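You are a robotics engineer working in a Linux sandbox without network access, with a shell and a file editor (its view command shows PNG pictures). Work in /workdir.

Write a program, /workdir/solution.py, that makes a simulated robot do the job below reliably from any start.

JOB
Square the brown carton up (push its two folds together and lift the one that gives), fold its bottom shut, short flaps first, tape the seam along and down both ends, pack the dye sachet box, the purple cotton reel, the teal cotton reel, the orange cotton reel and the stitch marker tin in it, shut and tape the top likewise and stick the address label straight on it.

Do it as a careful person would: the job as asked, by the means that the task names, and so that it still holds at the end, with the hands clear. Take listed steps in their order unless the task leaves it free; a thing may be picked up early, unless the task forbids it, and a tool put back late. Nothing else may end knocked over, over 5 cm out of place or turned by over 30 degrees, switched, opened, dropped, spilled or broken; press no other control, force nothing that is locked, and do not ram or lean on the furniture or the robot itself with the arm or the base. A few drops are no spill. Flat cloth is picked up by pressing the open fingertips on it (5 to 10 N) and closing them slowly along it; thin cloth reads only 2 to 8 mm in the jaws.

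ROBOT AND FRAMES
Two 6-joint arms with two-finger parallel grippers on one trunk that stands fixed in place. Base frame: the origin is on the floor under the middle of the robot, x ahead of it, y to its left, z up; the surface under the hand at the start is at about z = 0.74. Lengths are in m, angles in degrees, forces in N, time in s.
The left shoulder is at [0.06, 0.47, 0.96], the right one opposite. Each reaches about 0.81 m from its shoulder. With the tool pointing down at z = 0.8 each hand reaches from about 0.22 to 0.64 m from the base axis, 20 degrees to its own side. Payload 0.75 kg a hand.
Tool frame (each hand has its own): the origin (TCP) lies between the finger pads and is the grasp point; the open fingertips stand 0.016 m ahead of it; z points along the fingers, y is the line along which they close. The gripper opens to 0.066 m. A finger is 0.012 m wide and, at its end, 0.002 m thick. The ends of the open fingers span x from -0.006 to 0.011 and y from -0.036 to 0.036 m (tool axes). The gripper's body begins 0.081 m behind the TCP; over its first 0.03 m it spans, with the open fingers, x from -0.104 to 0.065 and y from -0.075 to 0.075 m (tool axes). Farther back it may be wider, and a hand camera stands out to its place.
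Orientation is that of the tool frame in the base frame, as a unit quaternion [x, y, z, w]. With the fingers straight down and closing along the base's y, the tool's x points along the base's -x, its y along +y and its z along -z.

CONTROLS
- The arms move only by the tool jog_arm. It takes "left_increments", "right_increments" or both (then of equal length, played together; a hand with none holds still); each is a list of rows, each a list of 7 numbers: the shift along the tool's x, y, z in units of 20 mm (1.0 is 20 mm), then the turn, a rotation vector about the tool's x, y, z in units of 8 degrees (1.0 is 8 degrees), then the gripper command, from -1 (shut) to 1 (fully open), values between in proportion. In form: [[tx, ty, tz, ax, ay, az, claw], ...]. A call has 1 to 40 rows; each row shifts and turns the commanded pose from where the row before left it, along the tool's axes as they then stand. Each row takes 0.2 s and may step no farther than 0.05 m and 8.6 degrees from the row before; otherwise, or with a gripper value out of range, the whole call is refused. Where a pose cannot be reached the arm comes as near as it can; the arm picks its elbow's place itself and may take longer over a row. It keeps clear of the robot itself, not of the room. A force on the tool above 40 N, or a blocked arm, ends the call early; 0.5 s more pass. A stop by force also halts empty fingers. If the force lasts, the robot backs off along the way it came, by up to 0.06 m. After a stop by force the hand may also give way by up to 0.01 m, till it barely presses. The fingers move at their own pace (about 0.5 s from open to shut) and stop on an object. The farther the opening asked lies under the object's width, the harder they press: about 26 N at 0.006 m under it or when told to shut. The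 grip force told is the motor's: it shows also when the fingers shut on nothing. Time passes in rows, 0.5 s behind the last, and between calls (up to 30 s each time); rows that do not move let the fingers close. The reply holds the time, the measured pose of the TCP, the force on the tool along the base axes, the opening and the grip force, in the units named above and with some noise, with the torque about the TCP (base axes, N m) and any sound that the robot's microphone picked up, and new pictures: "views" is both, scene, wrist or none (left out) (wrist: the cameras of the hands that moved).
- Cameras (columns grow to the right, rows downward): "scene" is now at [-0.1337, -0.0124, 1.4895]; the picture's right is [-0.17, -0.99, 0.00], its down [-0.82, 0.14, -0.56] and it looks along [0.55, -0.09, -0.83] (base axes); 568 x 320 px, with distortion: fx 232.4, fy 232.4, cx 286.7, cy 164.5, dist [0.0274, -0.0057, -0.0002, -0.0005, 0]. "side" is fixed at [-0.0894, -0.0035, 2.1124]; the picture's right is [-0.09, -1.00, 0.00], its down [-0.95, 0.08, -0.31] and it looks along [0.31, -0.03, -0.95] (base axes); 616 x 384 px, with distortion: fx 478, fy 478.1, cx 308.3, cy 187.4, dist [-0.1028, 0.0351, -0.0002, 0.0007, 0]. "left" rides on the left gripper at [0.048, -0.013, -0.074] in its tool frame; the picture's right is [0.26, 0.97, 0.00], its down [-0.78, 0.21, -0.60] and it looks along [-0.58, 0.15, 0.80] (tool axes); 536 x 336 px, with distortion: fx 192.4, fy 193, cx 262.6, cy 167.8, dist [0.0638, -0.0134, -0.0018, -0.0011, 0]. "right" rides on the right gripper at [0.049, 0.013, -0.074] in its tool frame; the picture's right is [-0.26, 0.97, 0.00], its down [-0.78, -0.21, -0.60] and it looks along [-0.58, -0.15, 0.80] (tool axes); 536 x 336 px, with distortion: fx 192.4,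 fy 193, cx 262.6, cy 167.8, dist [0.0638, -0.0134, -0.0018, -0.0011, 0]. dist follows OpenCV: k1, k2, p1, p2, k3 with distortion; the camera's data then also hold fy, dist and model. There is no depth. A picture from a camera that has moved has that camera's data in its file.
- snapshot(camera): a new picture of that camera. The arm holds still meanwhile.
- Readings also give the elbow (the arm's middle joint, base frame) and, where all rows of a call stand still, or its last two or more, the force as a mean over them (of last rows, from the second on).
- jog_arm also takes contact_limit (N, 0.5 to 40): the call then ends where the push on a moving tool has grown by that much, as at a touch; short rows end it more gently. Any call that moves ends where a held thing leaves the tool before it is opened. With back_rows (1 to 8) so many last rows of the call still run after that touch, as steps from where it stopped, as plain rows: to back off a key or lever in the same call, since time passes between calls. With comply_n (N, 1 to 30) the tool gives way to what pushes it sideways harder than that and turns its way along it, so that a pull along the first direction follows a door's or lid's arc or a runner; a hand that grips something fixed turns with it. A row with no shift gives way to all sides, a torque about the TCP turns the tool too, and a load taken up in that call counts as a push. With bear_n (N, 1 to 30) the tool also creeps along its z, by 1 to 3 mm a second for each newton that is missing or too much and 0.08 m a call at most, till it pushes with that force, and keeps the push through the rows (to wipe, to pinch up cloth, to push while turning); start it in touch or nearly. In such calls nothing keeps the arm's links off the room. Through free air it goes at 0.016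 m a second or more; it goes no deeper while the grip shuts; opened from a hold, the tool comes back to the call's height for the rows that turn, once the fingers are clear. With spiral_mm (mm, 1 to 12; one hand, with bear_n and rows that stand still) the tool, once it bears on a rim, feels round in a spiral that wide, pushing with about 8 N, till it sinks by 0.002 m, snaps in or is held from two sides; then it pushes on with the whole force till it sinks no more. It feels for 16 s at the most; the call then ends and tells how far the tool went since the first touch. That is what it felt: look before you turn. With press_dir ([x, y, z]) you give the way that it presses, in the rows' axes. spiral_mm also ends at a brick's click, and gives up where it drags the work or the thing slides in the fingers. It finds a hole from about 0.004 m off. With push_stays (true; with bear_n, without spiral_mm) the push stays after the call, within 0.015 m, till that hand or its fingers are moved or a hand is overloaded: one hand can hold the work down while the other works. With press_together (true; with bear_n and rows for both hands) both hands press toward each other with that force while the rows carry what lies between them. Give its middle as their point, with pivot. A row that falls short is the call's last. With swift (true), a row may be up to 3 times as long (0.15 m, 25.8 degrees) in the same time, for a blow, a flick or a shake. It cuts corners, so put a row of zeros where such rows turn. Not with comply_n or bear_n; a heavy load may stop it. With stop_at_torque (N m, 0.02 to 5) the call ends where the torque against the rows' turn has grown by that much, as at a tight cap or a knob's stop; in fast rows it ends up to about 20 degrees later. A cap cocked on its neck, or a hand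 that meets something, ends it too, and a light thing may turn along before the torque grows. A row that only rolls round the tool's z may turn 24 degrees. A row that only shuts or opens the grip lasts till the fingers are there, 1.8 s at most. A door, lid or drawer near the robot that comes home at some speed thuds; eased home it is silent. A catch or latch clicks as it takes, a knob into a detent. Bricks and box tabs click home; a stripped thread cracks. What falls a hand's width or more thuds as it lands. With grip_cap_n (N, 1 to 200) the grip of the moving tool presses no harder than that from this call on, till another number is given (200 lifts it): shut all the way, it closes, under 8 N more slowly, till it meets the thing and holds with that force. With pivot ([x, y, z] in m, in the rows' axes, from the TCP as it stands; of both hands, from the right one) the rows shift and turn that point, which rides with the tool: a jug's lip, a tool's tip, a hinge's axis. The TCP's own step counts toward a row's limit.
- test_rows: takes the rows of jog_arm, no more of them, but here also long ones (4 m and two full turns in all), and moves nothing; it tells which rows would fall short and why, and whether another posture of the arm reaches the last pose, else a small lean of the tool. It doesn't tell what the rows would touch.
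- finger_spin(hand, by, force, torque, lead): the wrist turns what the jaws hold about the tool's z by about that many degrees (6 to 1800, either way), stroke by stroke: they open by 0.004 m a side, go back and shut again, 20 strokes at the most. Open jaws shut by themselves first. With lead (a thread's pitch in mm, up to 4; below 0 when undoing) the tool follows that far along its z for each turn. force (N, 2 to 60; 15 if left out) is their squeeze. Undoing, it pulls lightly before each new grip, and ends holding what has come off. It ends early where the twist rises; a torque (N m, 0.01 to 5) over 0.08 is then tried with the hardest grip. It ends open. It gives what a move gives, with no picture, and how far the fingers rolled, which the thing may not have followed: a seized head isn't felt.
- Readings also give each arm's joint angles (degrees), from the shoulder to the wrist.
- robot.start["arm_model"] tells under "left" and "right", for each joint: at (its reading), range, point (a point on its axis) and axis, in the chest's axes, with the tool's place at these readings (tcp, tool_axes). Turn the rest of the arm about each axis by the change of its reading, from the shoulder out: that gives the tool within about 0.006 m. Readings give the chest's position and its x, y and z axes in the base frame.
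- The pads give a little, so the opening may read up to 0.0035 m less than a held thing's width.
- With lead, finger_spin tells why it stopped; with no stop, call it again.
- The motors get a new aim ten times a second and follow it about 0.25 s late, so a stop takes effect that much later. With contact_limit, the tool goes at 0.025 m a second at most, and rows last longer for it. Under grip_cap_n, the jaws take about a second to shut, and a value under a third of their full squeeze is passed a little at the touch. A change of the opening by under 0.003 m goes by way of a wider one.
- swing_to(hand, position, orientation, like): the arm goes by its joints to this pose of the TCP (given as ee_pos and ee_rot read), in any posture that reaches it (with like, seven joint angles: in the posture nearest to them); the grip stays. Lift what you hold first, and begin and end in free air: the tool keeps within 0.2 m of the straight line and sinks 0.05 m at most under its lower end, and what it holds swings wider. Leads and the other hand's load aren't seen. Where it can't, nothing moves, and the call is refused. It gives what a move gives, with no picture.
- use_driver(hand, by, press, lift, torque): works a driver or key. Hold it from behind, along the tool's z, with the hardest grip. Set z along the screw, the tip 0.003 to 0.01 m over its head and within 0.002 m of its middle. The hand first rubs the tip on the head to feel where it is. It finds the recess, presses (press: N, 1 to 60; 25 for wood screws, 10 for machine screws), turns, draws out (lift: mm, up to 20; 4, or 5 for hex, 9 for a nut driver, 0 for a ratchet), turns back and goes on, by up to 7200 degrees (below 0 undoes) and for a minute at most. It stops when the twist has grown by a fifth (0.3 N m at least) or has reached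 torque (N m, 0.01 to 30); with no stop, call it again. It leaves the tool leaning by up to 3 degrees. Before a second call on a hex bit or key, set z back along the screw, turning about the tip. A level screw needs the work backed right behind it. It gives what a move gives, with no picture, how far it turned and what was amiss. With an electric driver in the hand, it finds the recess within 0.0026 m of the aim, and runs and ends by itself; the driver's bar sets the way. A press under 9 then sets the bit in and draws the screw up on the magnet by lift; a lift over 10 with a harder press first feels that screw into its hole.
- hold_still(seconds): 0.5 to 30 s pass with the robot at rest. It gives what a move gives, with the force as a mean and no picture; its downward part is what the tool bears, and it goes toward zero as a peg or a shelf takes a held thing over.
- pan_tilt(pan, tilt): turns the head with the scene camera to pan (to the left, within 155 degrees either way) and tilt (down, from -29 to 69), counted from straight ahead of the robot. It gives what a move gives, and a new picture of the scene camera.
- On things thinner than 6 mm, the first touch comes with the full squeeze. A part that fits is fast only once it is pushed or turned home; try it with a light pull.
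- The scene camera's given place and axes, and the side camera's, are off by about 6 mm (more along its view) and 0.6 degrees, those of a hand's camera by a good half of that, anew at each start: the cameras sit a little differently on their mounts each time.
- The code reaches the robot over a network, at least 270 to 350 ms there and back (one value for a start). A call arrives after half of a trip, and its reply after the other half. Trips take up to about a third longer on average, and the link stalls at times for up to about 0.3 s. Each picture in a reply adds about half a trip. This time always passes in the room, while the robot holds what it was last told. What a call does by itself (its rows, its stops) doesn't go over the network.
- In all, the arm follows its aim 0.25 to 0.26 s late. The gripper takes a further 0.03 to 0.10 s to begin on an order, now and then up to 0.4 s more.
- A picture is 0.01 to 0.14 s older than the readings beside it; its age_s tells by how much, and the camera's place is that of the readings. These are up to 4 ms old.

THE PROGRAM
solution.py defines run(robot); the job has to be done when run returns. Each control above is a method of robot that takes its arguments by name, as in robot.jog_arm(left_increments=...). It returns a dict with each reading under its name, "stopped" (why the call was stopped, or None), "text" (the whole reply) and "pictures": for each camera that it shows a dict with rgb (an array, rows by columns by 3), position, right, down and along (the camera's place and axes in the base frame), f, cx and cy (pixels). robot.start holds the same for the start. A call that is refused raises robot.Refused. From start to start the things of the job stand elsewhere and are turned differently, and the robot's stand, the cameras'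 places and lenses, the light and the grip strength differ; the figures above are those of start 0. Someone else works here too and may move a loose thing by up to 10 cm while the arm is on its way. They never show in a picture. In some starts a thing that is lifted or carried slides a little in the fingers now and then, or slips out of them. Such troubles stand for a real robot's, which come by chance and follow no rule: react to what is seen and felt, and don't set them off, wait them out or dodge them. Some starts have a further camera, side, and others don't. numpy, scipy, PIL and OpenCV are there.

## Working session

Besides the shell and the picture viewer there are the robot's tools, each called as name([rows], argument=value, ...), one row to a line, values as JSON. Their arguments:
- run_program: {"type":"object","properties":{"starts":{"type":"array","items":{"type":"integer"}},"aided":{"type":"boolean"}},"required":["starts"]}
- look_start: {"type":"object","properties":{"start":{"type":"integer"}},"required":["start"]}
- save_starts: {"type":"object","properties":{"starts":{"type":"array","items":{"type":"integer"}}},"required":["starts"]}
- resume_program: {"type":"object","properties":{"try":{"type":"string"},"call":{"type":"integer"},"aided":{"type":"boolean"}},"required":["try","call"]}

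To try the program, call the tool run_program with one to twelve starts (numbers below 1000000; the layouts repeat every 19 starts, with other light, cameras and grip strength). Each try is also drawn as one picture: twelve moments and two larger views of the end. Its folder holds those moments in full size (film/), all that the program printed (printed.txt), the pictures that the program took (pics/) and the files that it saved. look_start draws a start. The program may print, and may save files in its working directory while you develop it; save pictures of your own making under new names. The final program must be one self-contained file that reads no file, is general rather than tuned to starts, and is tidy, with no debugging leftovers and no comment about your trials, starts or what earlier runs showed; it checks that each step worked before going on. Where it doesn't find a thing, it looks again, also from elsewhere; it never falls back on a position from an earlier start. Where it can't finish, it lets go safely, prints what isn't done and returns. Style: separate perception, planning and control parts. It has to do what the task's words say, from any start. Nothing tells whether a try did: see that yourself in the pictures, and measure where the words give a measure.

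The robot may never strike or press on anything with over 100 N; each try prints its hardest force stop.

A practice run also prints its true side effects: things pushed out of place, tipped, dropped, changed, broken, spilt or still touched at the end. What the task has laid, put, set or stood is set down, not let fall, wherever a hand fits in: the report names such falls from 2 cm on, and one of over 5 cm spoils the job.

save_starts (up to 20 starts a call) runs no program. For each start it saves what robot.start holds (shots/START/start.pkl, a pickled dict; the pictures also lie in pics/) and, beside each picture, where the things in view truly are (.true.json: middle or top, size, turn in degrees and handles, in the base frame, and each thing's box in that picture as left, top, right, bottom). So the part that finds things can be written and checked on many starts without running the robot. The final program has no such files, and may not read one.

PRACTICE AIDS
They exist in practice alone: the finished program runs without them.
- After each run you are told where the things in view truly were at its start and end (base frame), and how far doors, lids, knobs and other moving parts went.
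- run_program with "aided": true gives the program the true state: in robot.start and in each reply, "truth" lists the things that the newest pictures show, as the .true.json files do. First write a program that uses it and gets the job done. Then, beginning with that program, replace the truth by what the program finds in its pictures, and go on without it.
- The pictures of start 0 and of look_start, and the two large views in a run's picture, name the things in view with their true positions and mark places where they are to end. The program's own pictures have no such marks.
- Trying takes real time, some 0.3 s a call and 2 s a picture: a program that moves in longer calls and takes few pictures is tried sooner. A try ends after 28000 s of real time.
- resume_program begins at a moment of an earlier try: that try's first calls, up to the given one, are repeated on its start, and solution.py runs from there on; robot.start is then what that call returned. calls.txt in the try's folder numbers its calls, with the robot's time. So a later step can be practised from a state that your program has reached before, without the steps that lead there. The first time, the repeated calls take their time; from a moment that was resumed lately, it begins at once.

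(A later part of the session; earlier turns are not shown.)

```bash
cd /workdir && cat dev/src/4_control.py; cat tools/mk.py
```

```text
# ======================================================================================
# Control
# ======================================================================================

# The joints are soft: degrees by which they give way under the arm's own weight, under
# friction, and for each newton metre that the tool exerts.
SAG = np.array([0.0, 1.68, 1.8, 5.9, 1.14, 0.0])
FRICTION = np.array([0.16, 0.21, 0.17, 0.17, 0.14, 0.12])
LOAD_FRICTION = np.array([0.0, 0.97, 0.71, 0.0, 1.3, 0.0])
SOFTNESS = np.array([0.74, 0.2, 0.2, 0.7, 0.3, 4.0])

ROW_SHIFT, ROW_TURN, CALL_ROWS = 0.02, 8.0, 40
LONGEST_ROW = (0.048, 8.3)


def lever(axes, points, place, force):
    """The torque about each joint of a force at a place."""
    return np.sum(np.cross(place - points, force) * axes, axis=1)


class Hand:
    """One arm: where it is meant to be, and the command that brings its soft joints there.

    The offsets of its joints hold everywhere. The trims, found by its readings, and the bias,
    found by touch, hold for the work at hand.
    """

    def __init__(self, side):
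        self.side = side
        self.offsets = np.zeros(6)
        self.goal = None
        self.joints = None
        self.commanded = None
        self.load = None
        self.sense = np.zeros(6)
        self.trim, self.friction_trim, self.bias = np.zeros(6), np.zeros(6), np.zeros(3)

    def forget_trims(self):
        self.trim, self.friction_trim, self.bias = np.zeros(6), np.zeros(6), np.zeros(3)

    def trim_by(self, error, reversed_before):
        """Makes up for an error of the joints, and returns which of them go back for it.

        A joint that goes back twice in a row has less friction than was made up for.
        """
        sense = np.where(np.abs(error) > 0.12, np.sign(error), self.sense)
        reverses = np.abs(sense - self.sense) > 1
        overshoot = error / 2 * (reverses & reversed_before)
        self.trim += error - overshoot
        self.friction_trim -= np.abs(overshoot)
        self.sense = sense
        return reverses

    def yield_of(self, joints, goal):
        """Degrees by which each joint stays behind its command, and its band of friction."""
        pose, axes, points = chain(self.side, joints)
        weight = (1.155 * lever(axes, points, points[2], -Z) * (np.arange(6) < 2)
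                  + 0.064 * lever(axes, points, points[3], -Z)
                  + lever(axes, points, points[3] + 0.1 * pose[:3, 2], -Z))
        torque = lever(axes, points, apply(pose, goal.contact), goal.push)
        if self.load is not None:
            torque += lever(axes, points, apply(pose, self.load.centre), self.load.weight * Z)
        return SOFTNESS * torque - SAG * weight, FRICTION + LOAD_FRICTION * np.abs(weight)

    def command(self, goal):
        """Makes a goal the present one and returns the pose to command for it."""
        joints = joints_for(self.side, goal.pose)
        self.sense = np.clip(self.sense + 5 * (joints - self.joints), -1, 1)
        self.goal, self.joints = goal, joints
        behind, friction = self.yield_of(joints, goal)
        ahead = behind + self.trim + self.sense * np.maximum(friction + self.friction_trim, 0)
        return shift(*self.bias) @ tool_pose(self.side, joints - self.offsets + ahead)


class Arms:
    """Moves both arms along paths of goals, given in true base coordinates."""

    def __init__(self, robot):
        self.robot = robot
        self.reading = robot.start
        self.hands = {side: Hand(side) for side in SIDES}
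        self.sounds = []  #DEV
        for side, hand in self.hands.items():
            hand.goal = Goal(self.pose(side), opening=FULL_OPENING)
            self._adopt_reading(side)

    # ---- Readings

    def read_pose(self, side):
        pose = shift(*self.reading[f"{side}_ee_pos"])
        pose[:3, :3] = Rotation.from_quat(self.reading[f"{side}_ee_rot"]).as_matrix()
        return pose

    def pose(self, side):
        """Where the TCP truly is."""
        hand = self.hands[side]
        return shift(*-hand.bias) @ tool_pose(side, joints_for(side, self.read_pose(side)) + hand.offsets)

    def goal(self, side):
        return self.hands[side].goal

    def opening(self, side):
        return self.reading[f"{side}_opening"]

    def slack(self):
        """How much nearer to the middle between them the hands are than their goals."""
        return (apart(*(self.goal(side).pose for side in SIDES))[0] - apart(*map(self.pose, SIDES))[0]) / 2

    def snapshot(self, camera):
        """A new picture, and the joint readings of the arm that carries its camera."""
        reply = self.robot.snapshot(camera=camera)
        joints = joints_for(camera, self.read_pose(camera)) if camera in SIDES else None
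        return reply["pictures"][camera], joints

    # ---- Moves

    def turn_head(self, pan, tilt):
        self._call(self.robot.pan_tilt, pan=pan, tilt=tilt)

    def wait(self, seconds):
        self._call(self.robot.hold_still, seconds=seconds)

    def swing(self, side, pose):
        """Lets the robot find its own way through free air to a pose."""
        hand = self.hands[side]
        hand.joints, hand.sense = joints_for(side, pose), np.zeros(6)
        hand.forget_trims()
        target = hand.command(Goal(pose, opening=hand.goal.opening))
        self._call(self.robot.swing_to, hand=side, position=origin(target).tolist(),
                   orientation=Rotation.from_matrix(target[:3, :3]).as_quat().tolist(),
                   like=np.insert(hand.joints, 2, 0.0).tolist())
        hand.commanded = target

    def move(self, pace=BRISK, **paths):
        """Moves one hand or both in straight lines through the given goals or poses."""
        self._play(straight_rows({side: self.goal(side) for side in paths}, {side: goals_of(side, path) for side, path in paths.items()}, pace))

    def travel(self, obstacles, **poses):
        """Moves one hand or both by their joints, round the obstacles and a hand that stays; in turn where they would meet."""
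        for side, hand in self.hands.items():
            if side in poses:
                hand.forget_trims()
            else:
                obstacles = obstacles + hand_bulk(hand.goal.pose) + (hand.load.bulk(hand.goal.pose) if hand.load else [])
        rows = {side: joint_rows(side, self.goal(side), within_reach(side, pose), obstacles, self.hands[side].load)
                for side, pose in poses.items()}
        if len(rows) == 2 and arms_meet(rows):
            say("      ARMS MEET")  #DEV
            for side, pose in (("left", HOME["left"]), ("right", poses["right"]), ("left", poses["left"])):
                self.travel(obstacles, **{side: pose})
        else:
            self._play(rows)

    def grip(self, rows=4, **openings):
        self._play({side: [replace(self.goal(side), opening=opening)] * rows for side, opening in openings.items()})

    def settle(self, *sides):
        """Trims the commands of hands in free air until they read as being at their goals."""
        reverses = dict.fromkeys(sides, False)
        for _ in range(3):
            off = [side for side in sides if apart(self.pose(side), self.goal(side).pose)[0] > 0.0025]
            if not off:
                return
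            for side in off:
                hand = self.hands[side]
                reverses[side] = hand.trim_by(np.clip(hand.joints - joints_for(side, self.pose(side)), -1.5, 1.5), reverses[side])
            self._play({side: [self.goal(side)] * 2 for side in off})

    def touch(self, **goals):
        """Lowers the hands till they stop following, and takes their goals to be at that height."""
        for side in goals:
            self.hands[side].bias = 0.004 * Z
        self.move(GENTLE, **goals)
        free = list(goals)
        for _ in range(8):
            heights = {side: origin(self.read_pose(side))[2] for side in free}
            for side in free:
                self.hands[side].bias -= 0.0025 * Z
            self._play({side: [self.goal(side)] for side in free})
            free = [side for side in free if heights[side] - origin(self.read_pose(side))[2] > 0.001]
            if not free:
                break
        else:
            raise Failure("the fingers did not meet what they were to touch")
        for side in goals:
            hand = self.hands[side]
            hand.bias = min((hand.bias + origin(self.pose(side)) - origin(hand.goal.pose))[2], 0.006) * Z
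        say("      touch", *(f"{side[0]} {1000 * self.hands[side].bias[2]:.1f}" for side in goals))  #DEV

    def _adopt_reading(self, side):
        """Takes the pose that a hand reads as its goal and command."""
        hand = self.hands[side]
        hand.forget_trims()
        hand.goal = Goal(self.pose(side), opening=hand.goal.opening)
        hand.joints, hand.sense, hand.commanded = joints_for(side, hand.goal.pose), np.zeros(6), self.read_pose(side)

    def _call(self, control, **arguments):
        try:
            self.reading = control(**arguments)
        except self.robot.Refused as refusal:
            raise Unreachable(f"the robot refused a move ({refusal})") from refusal
        for line in self.reading["text"].splitlines():  #DEV
            if line.startswith("heard:"):  #DEV
                self.sounds += [sound.strip() for sound in line[len("heard:"):].split(",")]  #DEV

    def _play(self, rows):
        """Plays one goal per row for each hand, split further where the robot's limits ask for it."""
        for side, goals in rows.items():
            check_path(side, [goal.pose for goal in goals], self.hands[side].joints)
        increments = {side: [] for side in rows}
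        for index in range(max(map(len, rows.values()))):
            goals = {side: path[min(index, len(path) - 1)] for side, path in rows.items()}
            spans = {side: (self.hands[side].commanded, self.hands[side].command(goal)) for side, goal in goals.items()}
            parts = int(max(np.max(np.divide(apart(*span), LONGEST_ROW)) for span in spans.values())) + 1
            for side, (start, end) in spans.items():
                stops = [blend(start, end, part / parts) for part in range(parts + 1)]
                for step in (inverse(a) @ b for a, b in itertools.pairwise(stops)):
                    claw = np.clip(2 * goals[side].opening / FULL_OPENING - 1, -1, 1)
                    increments[side].append([*origin(step) / ROW_SHIFT, *twist(step) / ROW_TURN, claw])
                self.hands[side].commanded = end
        for first in range(0, len(increments[next(iter(rows))]), CALL_ROWS):
            self._call(self.robot.jog_arm, **{f"{side}_increments": np.array(table[first:first + CALL_ROWS]).tolist()
                                              for side, table in increments.items()})
            if self.reading["stopped"] or "out of reach" in self.reading["text"]:
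                self._recover()

    def _recover(self):
        """After a move that ended early, makes both hands stay where they are."""
        reason = self.reading["stopped"] or "a pose was out of reach"
        for side in SIDES:
            self._adopt_reading(side)
        for side in SIDES:
            try:
                self.swing(side, self.goal(side).pose)
            except Unreachable:
                self._adopt_reading(side)
        raise Failure(reason.split(";")[0])
# mk.py [final] [stop=N] [watch=scene|both] [from=RUN:STEP] [extra=file] -> solution.py
import sys,glob,pickle,base64,py_compile
o=dict(a.split('=') if '=' in a else (a,1) for a in sys.argv[1:])
src=''.join(open(f).read() for f in sorted(glob.glob('/workdir/dev/src/[1-5]_*.py')))
if 'final' in o: src=''.join(l for l in src.splitlines(True) if '#DEV' not in l)
else:
    st=None
    if 'from' in o:
        r,k=o['from'].split(':'); run=glob.glob(f'/workdir/runs/{r}*')[0]; D=pickle.load(open(run+'/log.pkl','rb')); m=dict(k=99,n=D['log'][-1]['n'],name='end',job=D['job']) if k=='end' else D['marks'][int(k)]
        st=base64.b64encode(pickle.dumps(m)).decode(); print('resume',run.split('/')[-1],'call',m['n'],'step',m['name'])
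    src+=open('/workdir/dev/harness.py').read()+f"\nSTOP={o.get('stop',99)}\nTRIES={o.get('tries',6)}\nWATCH={o.get('watch')!r}\nSTATE={st!r}\n"
    if 'extra' in o: src+=open(o['extra']).read()
open('/workdir/solution.py','w').write(src); py_compile.compile('/workdir/solution.py',doraise=True)
```

```bash
cd /workdir && sed -n 1,470p dev/src/3_planning.py
```

```text
# ======================================================================================
# Planning
# ======================================================================================

# The longest step and the largest turn of one row.
BRISK, STEADY, CAREFUL, GENTLE = (0.035, 7.0), (0.015, 5.0), (0.01, 3.0), (0.006, 3.0)
DOWN = aimed((0, 0, 0), -Z, -X)
HOVER = 0.11
HOME = {side: shift(0.3, 0.58 * OUTWARD[side], 1.06) @ DOWN for side in SIDES}


@dataclass(frozen=True)
class Goal:
    """A TCP pose, the force to exert there at a point of the tool frame, and the opening.

    An opening of None keeps the one before.
    """
    pose: np.ndarray
    push: np.ndarray = field(default_factory=lambda: np.zeros(3))
    contact: np.ndarray = field(default_factory=lambda: np.zeros(3))
    opening: float | None = None

    def within(self, frame):
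        """The goal in the base frame, if it is given in this frame."""
        return replace(self, pose=frame @ self.pose, push=frame[:3, :3] @ self.push)


@dataclass(frozen=True)
class Load:
    """A held thing: its weight, and its centre and outline in the tool frame."""
    weight: float
    centre: np.ndarray
    points: np.ndarray

    def bulk(self, pose):
        """Small blocks on the outline, with the tool at a pose."""
        return [Box(pose @ shift(*point), np.full(3, 0.012)) for point in self.points]


# ---- Paths ---------------------------------------------------------------------------

def path_margin(side, poses):
    """The least joint margin along a path; negative also where a joint would have to wrap round."""
    joints = np.array([joints_for(side, pose) for pose in poses])
    if len(joints) > 1 and np.abs(np.diff(joints, axis=0)).max() > 180:
        return -180.0
    return min(joint_margin(row) for row in joints)


def check_path(side, poses, start_joints):
    """Raises unless the arm can follow the poses; it may come back from beyond its range."""
    allowed = min(0.0, joint_margin(start_joints) - 1)
    if path_margin(side, poses) < allowed or np.abs(joints_for(side, poses[0]) - start_joints).max() > 180:
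        raise Unreachable(f"the {side} arm cannot reach {np.round(origin(poses[-1]), 2)}")


def goals_of(side, path):
    """A goal or a pose, or a list of them, as a list of goals."""
    goals = [goal if isinstance(goal, Goal) else Goal(goal) for goal in (path if isinstance(path, list) else [path])]
    return [replace(goal, pose=within_reach(side, goal.pose)) for goal in goals]


def straight_rows(starts, paths, pace):
    """One goal per row along straight lines; the hands pass their goals together."""
    rows = {side: [] for side in paths}
    now = dict(starts)
    for index in range(max(map(len, paths.values()))):
        ends = {}
        for side, path in paths.items():
            end = path[min(index, len(path) - 1)]
            ends[side] = replace(end, opening=now[side].opening) if end.opening is None else end
        count = int(max(max(*np.divide(apart(now[side].pose, end.pose), pace), length(end.push - now[side].push) / 3)
                        for side, end in ends.items())) + 1
        for side, end in ends.items():
            start = now[side]
            rows[side] += [replace(end, pose=blend(start.pose, end.pose, share),
                                   push=start.push + share * (end.push - start.push),
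                                   contact=end.contact if end.push.any() else start.contact)
                           for share in np.arange(1, count + 1) / count]
        now = ends
    return rows


def clearance(points, obstacles):
    return min(box.distance(points).min() for box in obstacles)


DETOURS = sorted(grid((0, -15, 15, -35, 35), (0, -8, -16, -28, -42, 12), (0, -15, 15, 35), (0,), (0, -30, 30), (0,)),
                 key=lambda detour: length(detour * (1, 1, 1, 1, 0.6, 1)))


def joint_path(side, first, last, obstacles, outline):
    """Joint angles from first to last, with the least detour that keeps the arm off the obstacles."""
    def room(joints):
        points = arm_points(side, joints, outline)
        return np.array([box.distance(points).min() for box in obstacles])

    shares = np.linspace(0, 1, 8 + int(np.abs(last - first).max() / 8))[:, None]
    wanted = np.minimum(0.035, np.minimum(room(first) + 0.06 * shares, room(last) + 0.06 * (1 - shares)) - 0.006)
    low, high = np.min([JOINT_RANGE[0] + (0, 0, 12, 0, 0, 0), first, last], axis=0), np.max([JOINT_RANGE[1], first, last], axis=0)
    best, least = None, 0.025
    order = list(range(1, len(shares) - 1))
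    for detour in DETOURS:
        path = np.clip(first + shares * (last - first) + np.minimum(1, 4 * np.minimum(shares, 1 - shares)) * detour, low, high)
        lack = 0.0
        for index in list(order):
            lack = max(lack, np.max(wanted[index] - room(path[index])))
            if lack >= least:
                order.sort(key=lambda other: abs(other - index))
                break
        else:
            best, least = path, lack - 0.002
            if least <= 0:
                break
    if best is None:
        raise Unreachable(f"the {side} arm has no free way to {np.round(origin(tool_pose(side, last)), 2)}")
    say("      lack", round(least + 0.002, 3)) if least > 0.005 else None  #DEV
    return best


def joint_rows(side, start, pose, obstacles, load=None):
    """One goal per row along a free way in the joints' space."""
    outline = hand_points() if load is None else np.vstack([hand_points(), load.points])
    path = joint_path(side, joints_for(side, start.pose), joints_for(side, pose), obstacles, outline)
    poses = [tool_pose(side, joints) for joints in path]
    times = np.cumsum([0] + [np.max(np.divide(apart(a, b), BRISK)) for a, b in itertools.pairwise(poses)])
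    ticks = np.linspace(0, times[-1], int(times[-1]) + 2)[1:-1]
    rows = np.column_stack([np.interp(ticks, times, column) for column in path.T])
    return [Goal(step, opening=start.opening) for step in [tool_pose(side, joints) for joints in rows] + [pose]]


def arms_meet(rows):
    """Whether the arms come close to each other on the way through their rows, and closer than at its ends."""
    gaps = []
    for index in range(max(map(len, rows.values()))):
        left, right = (arm_points(side, joints_for(side, rows[side][:index + 1][-1].pose), hand_points()) for side in SIDES)
        gaps.append(length(left[:, None] - right).min())
    return min(gaps) < min(0.06, gaps[0], gaps[-1]) - 0.01


def viewpoint(side, eye, target, roll):
    """The TCP pose with the hand's camera at eye, looking at target, rolled about that line."""
    sight = aimed(eye, np.asarray(target) - eye, X + 0.01 * Y) @ turn(Z, roll)
    return sight @ inverse(aimed(CAMERA_PLACE[side], CAMERA_AXIS[side], -X))


def calibration_poses(side, target, count=8):
    """Poses that see the target from postures as different as may be, in an order with short ways."""
    poses = []
    for x, y, z, roll in grid((0.2, 0.28, 0.36), (-0.06, 0.04, 0.14, 0.24), (0.98, 1.06), range(0, 360, 30)):
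        pose = viewpoint(side, np.array([x, target[1] + y * OUTWARD[side], z]), target, roll)
        hand, joints = apply(pose, hand_points()), joints_for(side, pose)
        easy = joint_margin(joints) > 12 and joints[2] < 135 and abs(joints[3]) < 110
        if easy and hand[:, 2].min() > 0.89 and hand[:, 0].max() < 0.5:
            poses.append(pose)
    if len(poses) < count:
        raise Unreachable(f"the {side} hand cannot look at the carton")
    joints = np.array([joints_for(side, pose) for pose in poses]) * (1, 1, 1, 1, 1, 0.5)
    home = joints_for(side, HOME[side]) * (1, 1, 1, 1, 1, 0.5)
    chosen = [np.argmin(length(joints - home))]
    while len(chosen) < count:
        chosen.append(np.argmax(length(joints[:, None] - joints[chosen]).min(axis=1)))
    order = min(itertools.permutations(chosen),
                key=lambda way: np.abs(np.diff([home, *joints[list(way)], home], axis=0)).max(axis=1).sum())
    return [poses[index] for index in order]


def lookout(side, target, eyes, obstacles, near=None):
    """The pose nearest to near that sees the target from the first of the eyes that allows one."""
    near = joints_for(side, HOME[side] if near is None else near)
    for eye in eyes:
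        poses = [viewpoint(side, np.array(eye, float), target, roll) for roll in range(0, 360, 15)]
        poses = [pose for pose in poses if joint_margin(joints_for(side, pose)) > 3
                 and clearance(apply(pose, hand_points()), obstacles) > 0.02]
        if poses:
            return min(poses, key=lambda pose: length(joints_for(side, pose) - near))
    raise Unreachable(f"the {side} hand cannot look at {np.round(target, 2)}")


# ---- Handling the carton with both hands ---------------------------------------------
# The left hand works at the carton's -x end, the right one at its +x end.

def both(goal_at, stages):
    """A path for each hand: goal_at(end, *stage) for all stages, where end is -1 or 1."""
    return {side: [goal_at(-OUTWARD[side], *stage) for stage in stages] for side in SIDES}


def between(first, second, count):
    return [blend(first, second, share) for share in np.arange(1, count + 1) / count]


def edge_goal(point, inward, tilt, push):
    """The open fingertips side by side, tilted from straight down towards inward; level, they end on the point."""
    edge = np.array([FINGER_WIDTH / 2 * (1 if tilt > 90 else -1), 0, FINGERTIP])
    point = point - edge[0] * Z
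    pose = aimed(point, sin(tilt) * inward - cos(tilt) * Z, -cos(tilt) * inward - sin(tilt) * Z) @ shift(*-edge)
    return Goal(pose, push, edge, FULL_OPENING)


def press_goal(frame, point, inward, lean, force):
    """The open fingertips side by side on something level."""
    pose = fingertips(point + FINGER_WIDTH / 2 * sin(lean) * Z, sin(lean) * inward - cos(lean) * Z, -inward)
    return Goal(pose, -force * Z, FINGERTIP * Z, FULL_OPENING).within(frame)


def flat_pull(middle, goal):
    """Where shut fingers press on the flat carton to draw a frame on its middle towards a goal, and the motion to expect.

    Drawn off its middle it turns as it goes. The turn comes first; a later pull can make up for the way.
    """
    wanted, weight, gyration = inverse(middle) @ goal, 0.3, 0.112
    points = grid(np.linspace(-0.11, 0.11, 23), np.linspace(-0.04, 0.04, 17), (0,))
    turning = np.cross(Z, points) / gyration**2
    lack, ease = np.radians(heading(wanted)) - turning @ origin(wanted), weight**-2 + length(turning)**2
    best = np.argmin(np.abs(lack) / np.sqrt(ease) + 0.02 * length(points))
    way = origin(wanted) + turning[best] * lack[best] / ease[best]
    return middle @ shift(*points[best]), middle @ placed(*way, np.degrees(turning[best] @ way)) @ inverse(middle)


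def sliding_goals(start, goal, above, opening):
    """The right hand comes from above, presses on the carton and draws a frame on its top from start to goal.

    Returns the goals of the approach, the touch, the drag and the way up.
    """
    def goal_at(frame, height, force, drag=0.0):
        press = press_goal(frame, height * Z, -X, 14, force)
        return replace(press, push=press.push + drag * unit(origin(goal) - origin(start)), opening=opening)

    return ([goal_at(start, above, 0), goal_at(start, 0.015, 0)], [goal_at(start, 0, 0)],
            [goal_at(start, 0, 10), goal_at(start, 0, 10, 5), goal_at(goal, 0, 10, 5), goal_at(goal, 0, 10), goal_at(goal, 0.012, 0)],
            [goal_at(goal, above, 0)])


SHOVE = 0.01


def fold_goals(bed, stages):
    """Holds the two outer folds of the lying tube.

    A stage gives the skew, how far the lower long wall is raised about the fold that stays on the
    table, the left hand's tilt, the squeeze, how far each hand stays out from its fold, and how far both stay above.
    The left hand bears on the table, where its fingers would jam if they slid, so the right one shoves the
    tube against them. It stays nearly upright, or its fold would slide up the fingers.
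    """
    def goal_at(end, skew, raised, tilt, force, gaps=(0.0, 0.0), lift=0.0):
        pivot = np.array([HALF_LENGTH - CARD, 0, CARD])
        folds = {-1: pivot + 2 * (HALF_LENGTH - CARD) * (sin(raised) * Z - cos(raised) * X),
                 1: pivot + 2 * (HALF_WIDTH - CARD) * (sin(skew - raised) * Z + cos(skew - raised) * X)}
        if end > 0:
            tilt, above = np.interp(skew, (50, 135), (14, 25)), np.interp(skew, (20, 50), (-0.003, -0.005))
        else:
            above = np.interp(tilt, (45, 85), (0, 0.005))
        point = folds[end] + end * gaps[end > 0] * X + (lift + above) * Z
        point[2] = max(point[2], FINGER_WIDTH * sin(tilt) + lift) - FINGER_WIDTH / 2
        weight = (2 + 0.2 * force) * Z * (end < 0 and raised == 0 and force > 0)
        return edge_goal(point, -end * X, tilt, force * unit(folds[-end] - folds[end]) - weight).within(bed @ shift(-SHOVE))
    return both(goal_at, stages)


def unfolding(skew):
    """The stages that come down beside the folds, touch the table, squeeze, and open the tube from a skew.

    Card springs back, so they go well beyond square.
    """
    tilt = np.interp(skew, (20, 35, 50, 85), (14, 20, 30, 45))
    wide, tight = (0.0, SHOVE + 0.015), (0.0, -0.005)
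    bend = [(10, 0, 14, 12, tight), (10, 0, 14, 19, tight), (20, 0, 14, 14), (35, 0, 20, 9), (50, 0, 30, 6),
            (75, 8, 50, 4), (100, 26, 75, 3), (130, 43, 90, 3), (139, 47, 90, 2)]
    return ([(0, 0, tilt, 0, wide, lift) for lift in (0.06, 0.009)], [(0, 0, tilt, 0, wide)],
            [(skew, 0, tilt, 0, wide), (skew, 0, tilt, 0, tight), (skew, 0, tilt, np.interp(skew, (20, 75), (12, 4)), tight)],
            [stage for stage in bend if stage[0] > skew + 5])


FOLD_LEAVE = [(115, 24, 75, 2), (98, 4, 52, 1), (85, 0, 45, 0, (0.012, 0.012), 0.01), (85, 0, 45, 0, (0.025, 0.035), 0.06)]


def wall_goals(stages, slack=0.0):
    """Presses the half-open fingertips on the middles of both short walls, which are felt to lie slack farther in.

    A stage gives the frame in the tube's middle, the hands' tilt in it, their squeeze and their gap.
    """
    def goal_at(end, frame, tilt, force, gap=0.0):
        return replace(edge_goal(end * (HALF_LENGTH + gap - slack) * X, -end * X, tilt, -end * force * X), opening=0.036).within(frame)
    return both(goal_at, stages)


def turning_over(start, goal, tilts, roll, force):
    """Takes the tube by its short walls, rolls it in the air and sets it down.

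    Start and goal are the frames of the grip, with the hands' tilts in them. Returns the stages
    of five parts: approach, squeeze, lift and roll, lower, let go.
    """
    unrolled = shift(*np.array([0.34, goal[1, 3], 0.98]) - origin(goal)) @ goal @ turn(X, roll)
    approach = [(shift(z=0.05) @ start, tilts[0], 0, 0.02), (start, tilts[0], 0, 0.013)]
    squeeze = [(start, tilts[0], 0), (start, tilts[0], force), (shift(z=0.02) @ start, tilts[0], force)]
    lifted = shift(z=0.1) @ start
    carry = [(shift(z=0.04) @ frame, tilts[0], force) for frame in [lifted] + between(lifted, unrolled, 6)]
    carry += [(unrolled @ turn(X, -angle), 90, force) for angle in np.linspace(0, roll, 7)]
    lower = [(shift(z=height) @ goal, tilts[1], force) for height in (0.07, 0.015)]
    release = [(goal, tilts[1], force), (goal, tilts[1], 0), (goal, tilts[1], 0, 0.03), (shift(z=0.06) @ goal, tilts[1], 0, 0.045)]
    return approach, squeeze, carry, lower, release


def standing_up(lying, standing):
    """The open tube shears easily, so it is squeezed lightly, and along a line that tends to square it."""
    grip = turn(X, -90) @ turn(Y, (lying.skew - 90) / 8)
    return turning_over(lying.pose @ grip, standing.pose @ grip, (65, 90), 90, 6)


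def turning_upright(bottom_up, upright):
    return turning_over(bottom_up.pose @ shift(z=-0.012), upright.pose @ shift(z=0.012) @ turn(X, 180), (50, 130), 180, 12)


PINCH_OPENING = 0.058


def short_flap_goals(stages):
    """Straddles both short walls from above.

    A stage gives the rim's frame, how far the middle between the fingertips is inside of and above
    the flap's hinge, and the opening.
    """
    def goal_at(end, rim, inside, height, opening):
        point = (end * (HALF_LENGTH - CARD - inside), 0.01, height)
        return Goal(fingertips(point, sin(10) * Y - cos(10) * Z, -Y), opening=opening).within(rim)
    return both(goal_at, stages)


def short_flap_fold(rim):
    """The inner fingers sweep the flaps in and down; pinched flat to the walls, they stay folded.

    Returns the stages of the approach, the sweep and the pinch.
    """
    sweep = [(-0.03, 0.04), (0, 0.04), (0.02, 0.034), (0.034, 0.018), (0.04, -0.002), (0.032, -0.027)]
    return ([(rim, -0.075, height, PINCH_OPENING) for height in (0.09, 0.04)],
            [(rim, inside - PINCH_OPENING / 2, height, PINCH_OPENING) for inside, height in sweep],
            [(rim, 0.002, -0.027, opening) for opening in (0.05, 0.04, 0.03, 0.02, 0.01, 0, 0, 0)])


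def short_flap_carry(rim, goal):
    """Returns the stages that carry the pinched carton to another rim frame, and that let it go there."""
    lifted = [shift(z=0.015) @ frame for frame in [rim] + between(rim, goal, 10)]
    return ([(frame, 0.002, -0.027, 0) for frame in lifted + [goal]],
            [(goal, 0.002, -0.027, opening) for opening in (0.033, 0.05, 0.05)] + [(goal, 0.002, 0.03, 0.05), (goal, -0.06, 0.04, 0.05)])


FLAP_REACH = 0.057


def long_flap_place(inward, angle, reach):
    """A point in the middle plane of a long flap, and the way that it goes when the flap is folded in."""
    hinge = -(HALF_WIDTH - CARD / 2) * inward - CARD / 2 * Z
    return hinge + reach * (cos(angle) * Z + sin(angle) * inward), cos(angle) * inward - sin(angle) * Z


def long_flap_goals(rim, stages):
    """Pushes both long flaps in with the open fingertips: the left hand the one at +y.

    A stage gives the flaps' angle, the force on them, and how far the fingertips stay off the flaps
    and beyond their usual place on them.
    """
    def goal_at(end, angle, force, gap=0.0, beyond=0.0):
        point, normal = long_flap_place(end * Y, angle, FLAP_REACH + 0.002 * end + beyond)
        lean = 44 - 12 * end
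        pose = fingertips(point - (0.0055 + gap) * normal + 0.6 * end * beyond * X, sin(lean) * end * Y - cos(lean) * Z, -end * Y)
        return Goal(pose, force * normal, FINGERTIP * Z, FULL_OPENING).within(rim)
    return both(goal_at, stages)


def spreading_goals(rim, stages):
    """Pushes both long flaps out with the shut fingertips, the left hand the one at -y; the stages are as above."""
    def goal_at(end, angle, force, gap=0.0, beyond=0.0):
        point, normal = long_flap_place(-end * Y, angle, FLAP_REACH + beyond)
        pose = fingertips(point + (0.0055 + gap) * normal, -0.2 * end * Y - 0.45 * end * X - Z, -end * Y)
        return Goal(pose, -force * normal, FINGERTIP * Z, 0.0).within(rim)
    return both(goal_at, stages)


def creasing_force(angle, rest=0.0):
    """What it takes to bend a long flap from where it rests to an angle."""
    return 0.008 * min(abs(angle - rest), 8 + 0.39 * abs(angle)) / FLAP_REACH


def long_flap_fold(start):
    """The stages of the approach to flaps that stand at the start angle, of the fold, and of the way back."""
    return ([(start, 0, 0.04, 0.05), (start, 0, 0.02)],
            [(angle, creasing_force(angle, start)) for angle in np.linspace(start, 90, 14)],
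            [(angle, creasing_force(max(angle, 45), 45)) for angle in range(83, 20, -10)] + [(20, 0, 0.05, 0.04)])


FOLDED, SPREAD = 32, -37


def long_flap_spread():
    """The like stages for bending the upright flaps out, to make room for the hand that packs."""
    return ([(0, 0, 0.01, 0.06), (0, 0, 0.01, 0.008)],
            [(angle, creasing_force(angle), 0, 0.008 * (1 + angle / 80)) for angle in np.linspace(0, -80, 11)],
            [(angle, creasing_force(min(angle, -42), -42)) for angle in range(-72, -20, 10)] + [(-22, 0, 0, 0.06)])


# ---- Picking and packing -------------------------------------------------------------

# Where each thing goes: along and across the carton from its middle, the height of what it stands on, and
# the hand's turn and tilt. All keep to the middle, since the short flaps sweep through the ends when they are folded.
SLOTS = {"dye sachet box": (-0.029, -0.031, 0.005, -90, -16), "purple cotton reel": (0.026, -0.043, 0.005, -90, -20),
         "teal cotton reel": (0.022, 0.012, 0.005, 68, -10), "orange cotton reel": (-0.022, 0.043, 0.005, 108, -20),
         "stitch marker tin": (0.0, 0.0275, 0.006 + REEL[2], 90, -12)}
ITEM_LOAD = Load(0.3, np.zeros(3), grid((-0.04, 0.04), (-0.025, 0.025), (0.015, 0.04)))


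def item_grip(name, tilt, lean=0.0):
    """The TCP's pose in a thing's frame: from above, across its width, tilted about the line between the fingers."""
    return shift(z=max(ITEMS[name][2] - 0.018, 0.01)) @ DOWN @ turn(Y, tilt) @ turn(X, lean) @ shift(z=-FINGERTIP)


def grasp_turns(name, lying):
    """The turns of the hand at which a thing can be taken."""
    return range(0, 360, 180 if name in TURNS else 90 if lying else 15)


def hover(pose):
    """Where the hand's camera has a thing in view before it is taken."""
    return pose @ shift(z=-HOVER)


def wide_enough(name):
    """The opening with which the fingers go round a thing."""
    return min(ITEMS[name][1] + 0.016, FULL_OPENING)


def grasp_ease(side, pose, opening, obstacles):
    """1 or more where a hand has room enough to come, take a thing and lift it; negative where it cannot."""
    margin = path_margin(side, [hover(pose), pose, shift(z=0.06) @ pose])
    if margin < 0:
        return margin
    hand = hand_points(opening)
    passed = np.vstack([apply(step, hand) for step in (pose, pose @ shift(z=-0.03), hover(pose), shift(z=0.03) @ pose, shift(z=0.06) @ pose)])
    above_table = apply(pose, hand[hand[:, 2] < -0.04])[:, 2].min() - TABLE - 0.006
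    return min(min(clearance(passed, obstacles), above_table) / 0.006, margin / 4)


def item_grasp(side, name, place, tilt, obstacles, lying=False, lean=0):
    """The pose that takes a thing with the most room for a hand and its joints, and its ease."""
    poses = [place @ turn(Z, yaw) @ item_grip(name, tilt, lean) for yaw in grasp_turns(name, lying)]
    return max(((pose, min(grasp_ease(side, pose, wide_enough(name), obstacles), 4)) for pose in poses),
               key=lambda entry: entry[1] - abs(joints_for(side, entry[0])[5]) / 400)


def item_lift(side, grasp, obstacles):
    """The poses that raise a thing; where there is room, till it is above the label and all other things."""
    low, high = (shift(z=height) @ grasp for height in (0.06, 0.105))
    free = path_margin(side, [low, high]) > 1 and clearance(apply(high, hand_points()), obstacles) > 0.008
    return [low, high] if free else [low]


def slot(carton, name):
    along, across, height, yaw, _ = SLOTS[name]
    return carton.pose @ placed(along, across, height - WALL / 2 - CARD / 2, yaw)


def packing_way(carton, name):
    """The poses that take a thing from above the flaps down to its slot."""
    along, _, height, _, tilt = SLOTS[name]
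    pose = slot(carton, name) @ item_grip(name, tilt)
    entry = apply(turn(Z, heading(carton.pose)), (min(0, -0.02 - along), 0, WALL + FLAP + 0.012 - height))
    return [shift(*entry) @ pose, shift(z=0.06) @ pose, pose]
```

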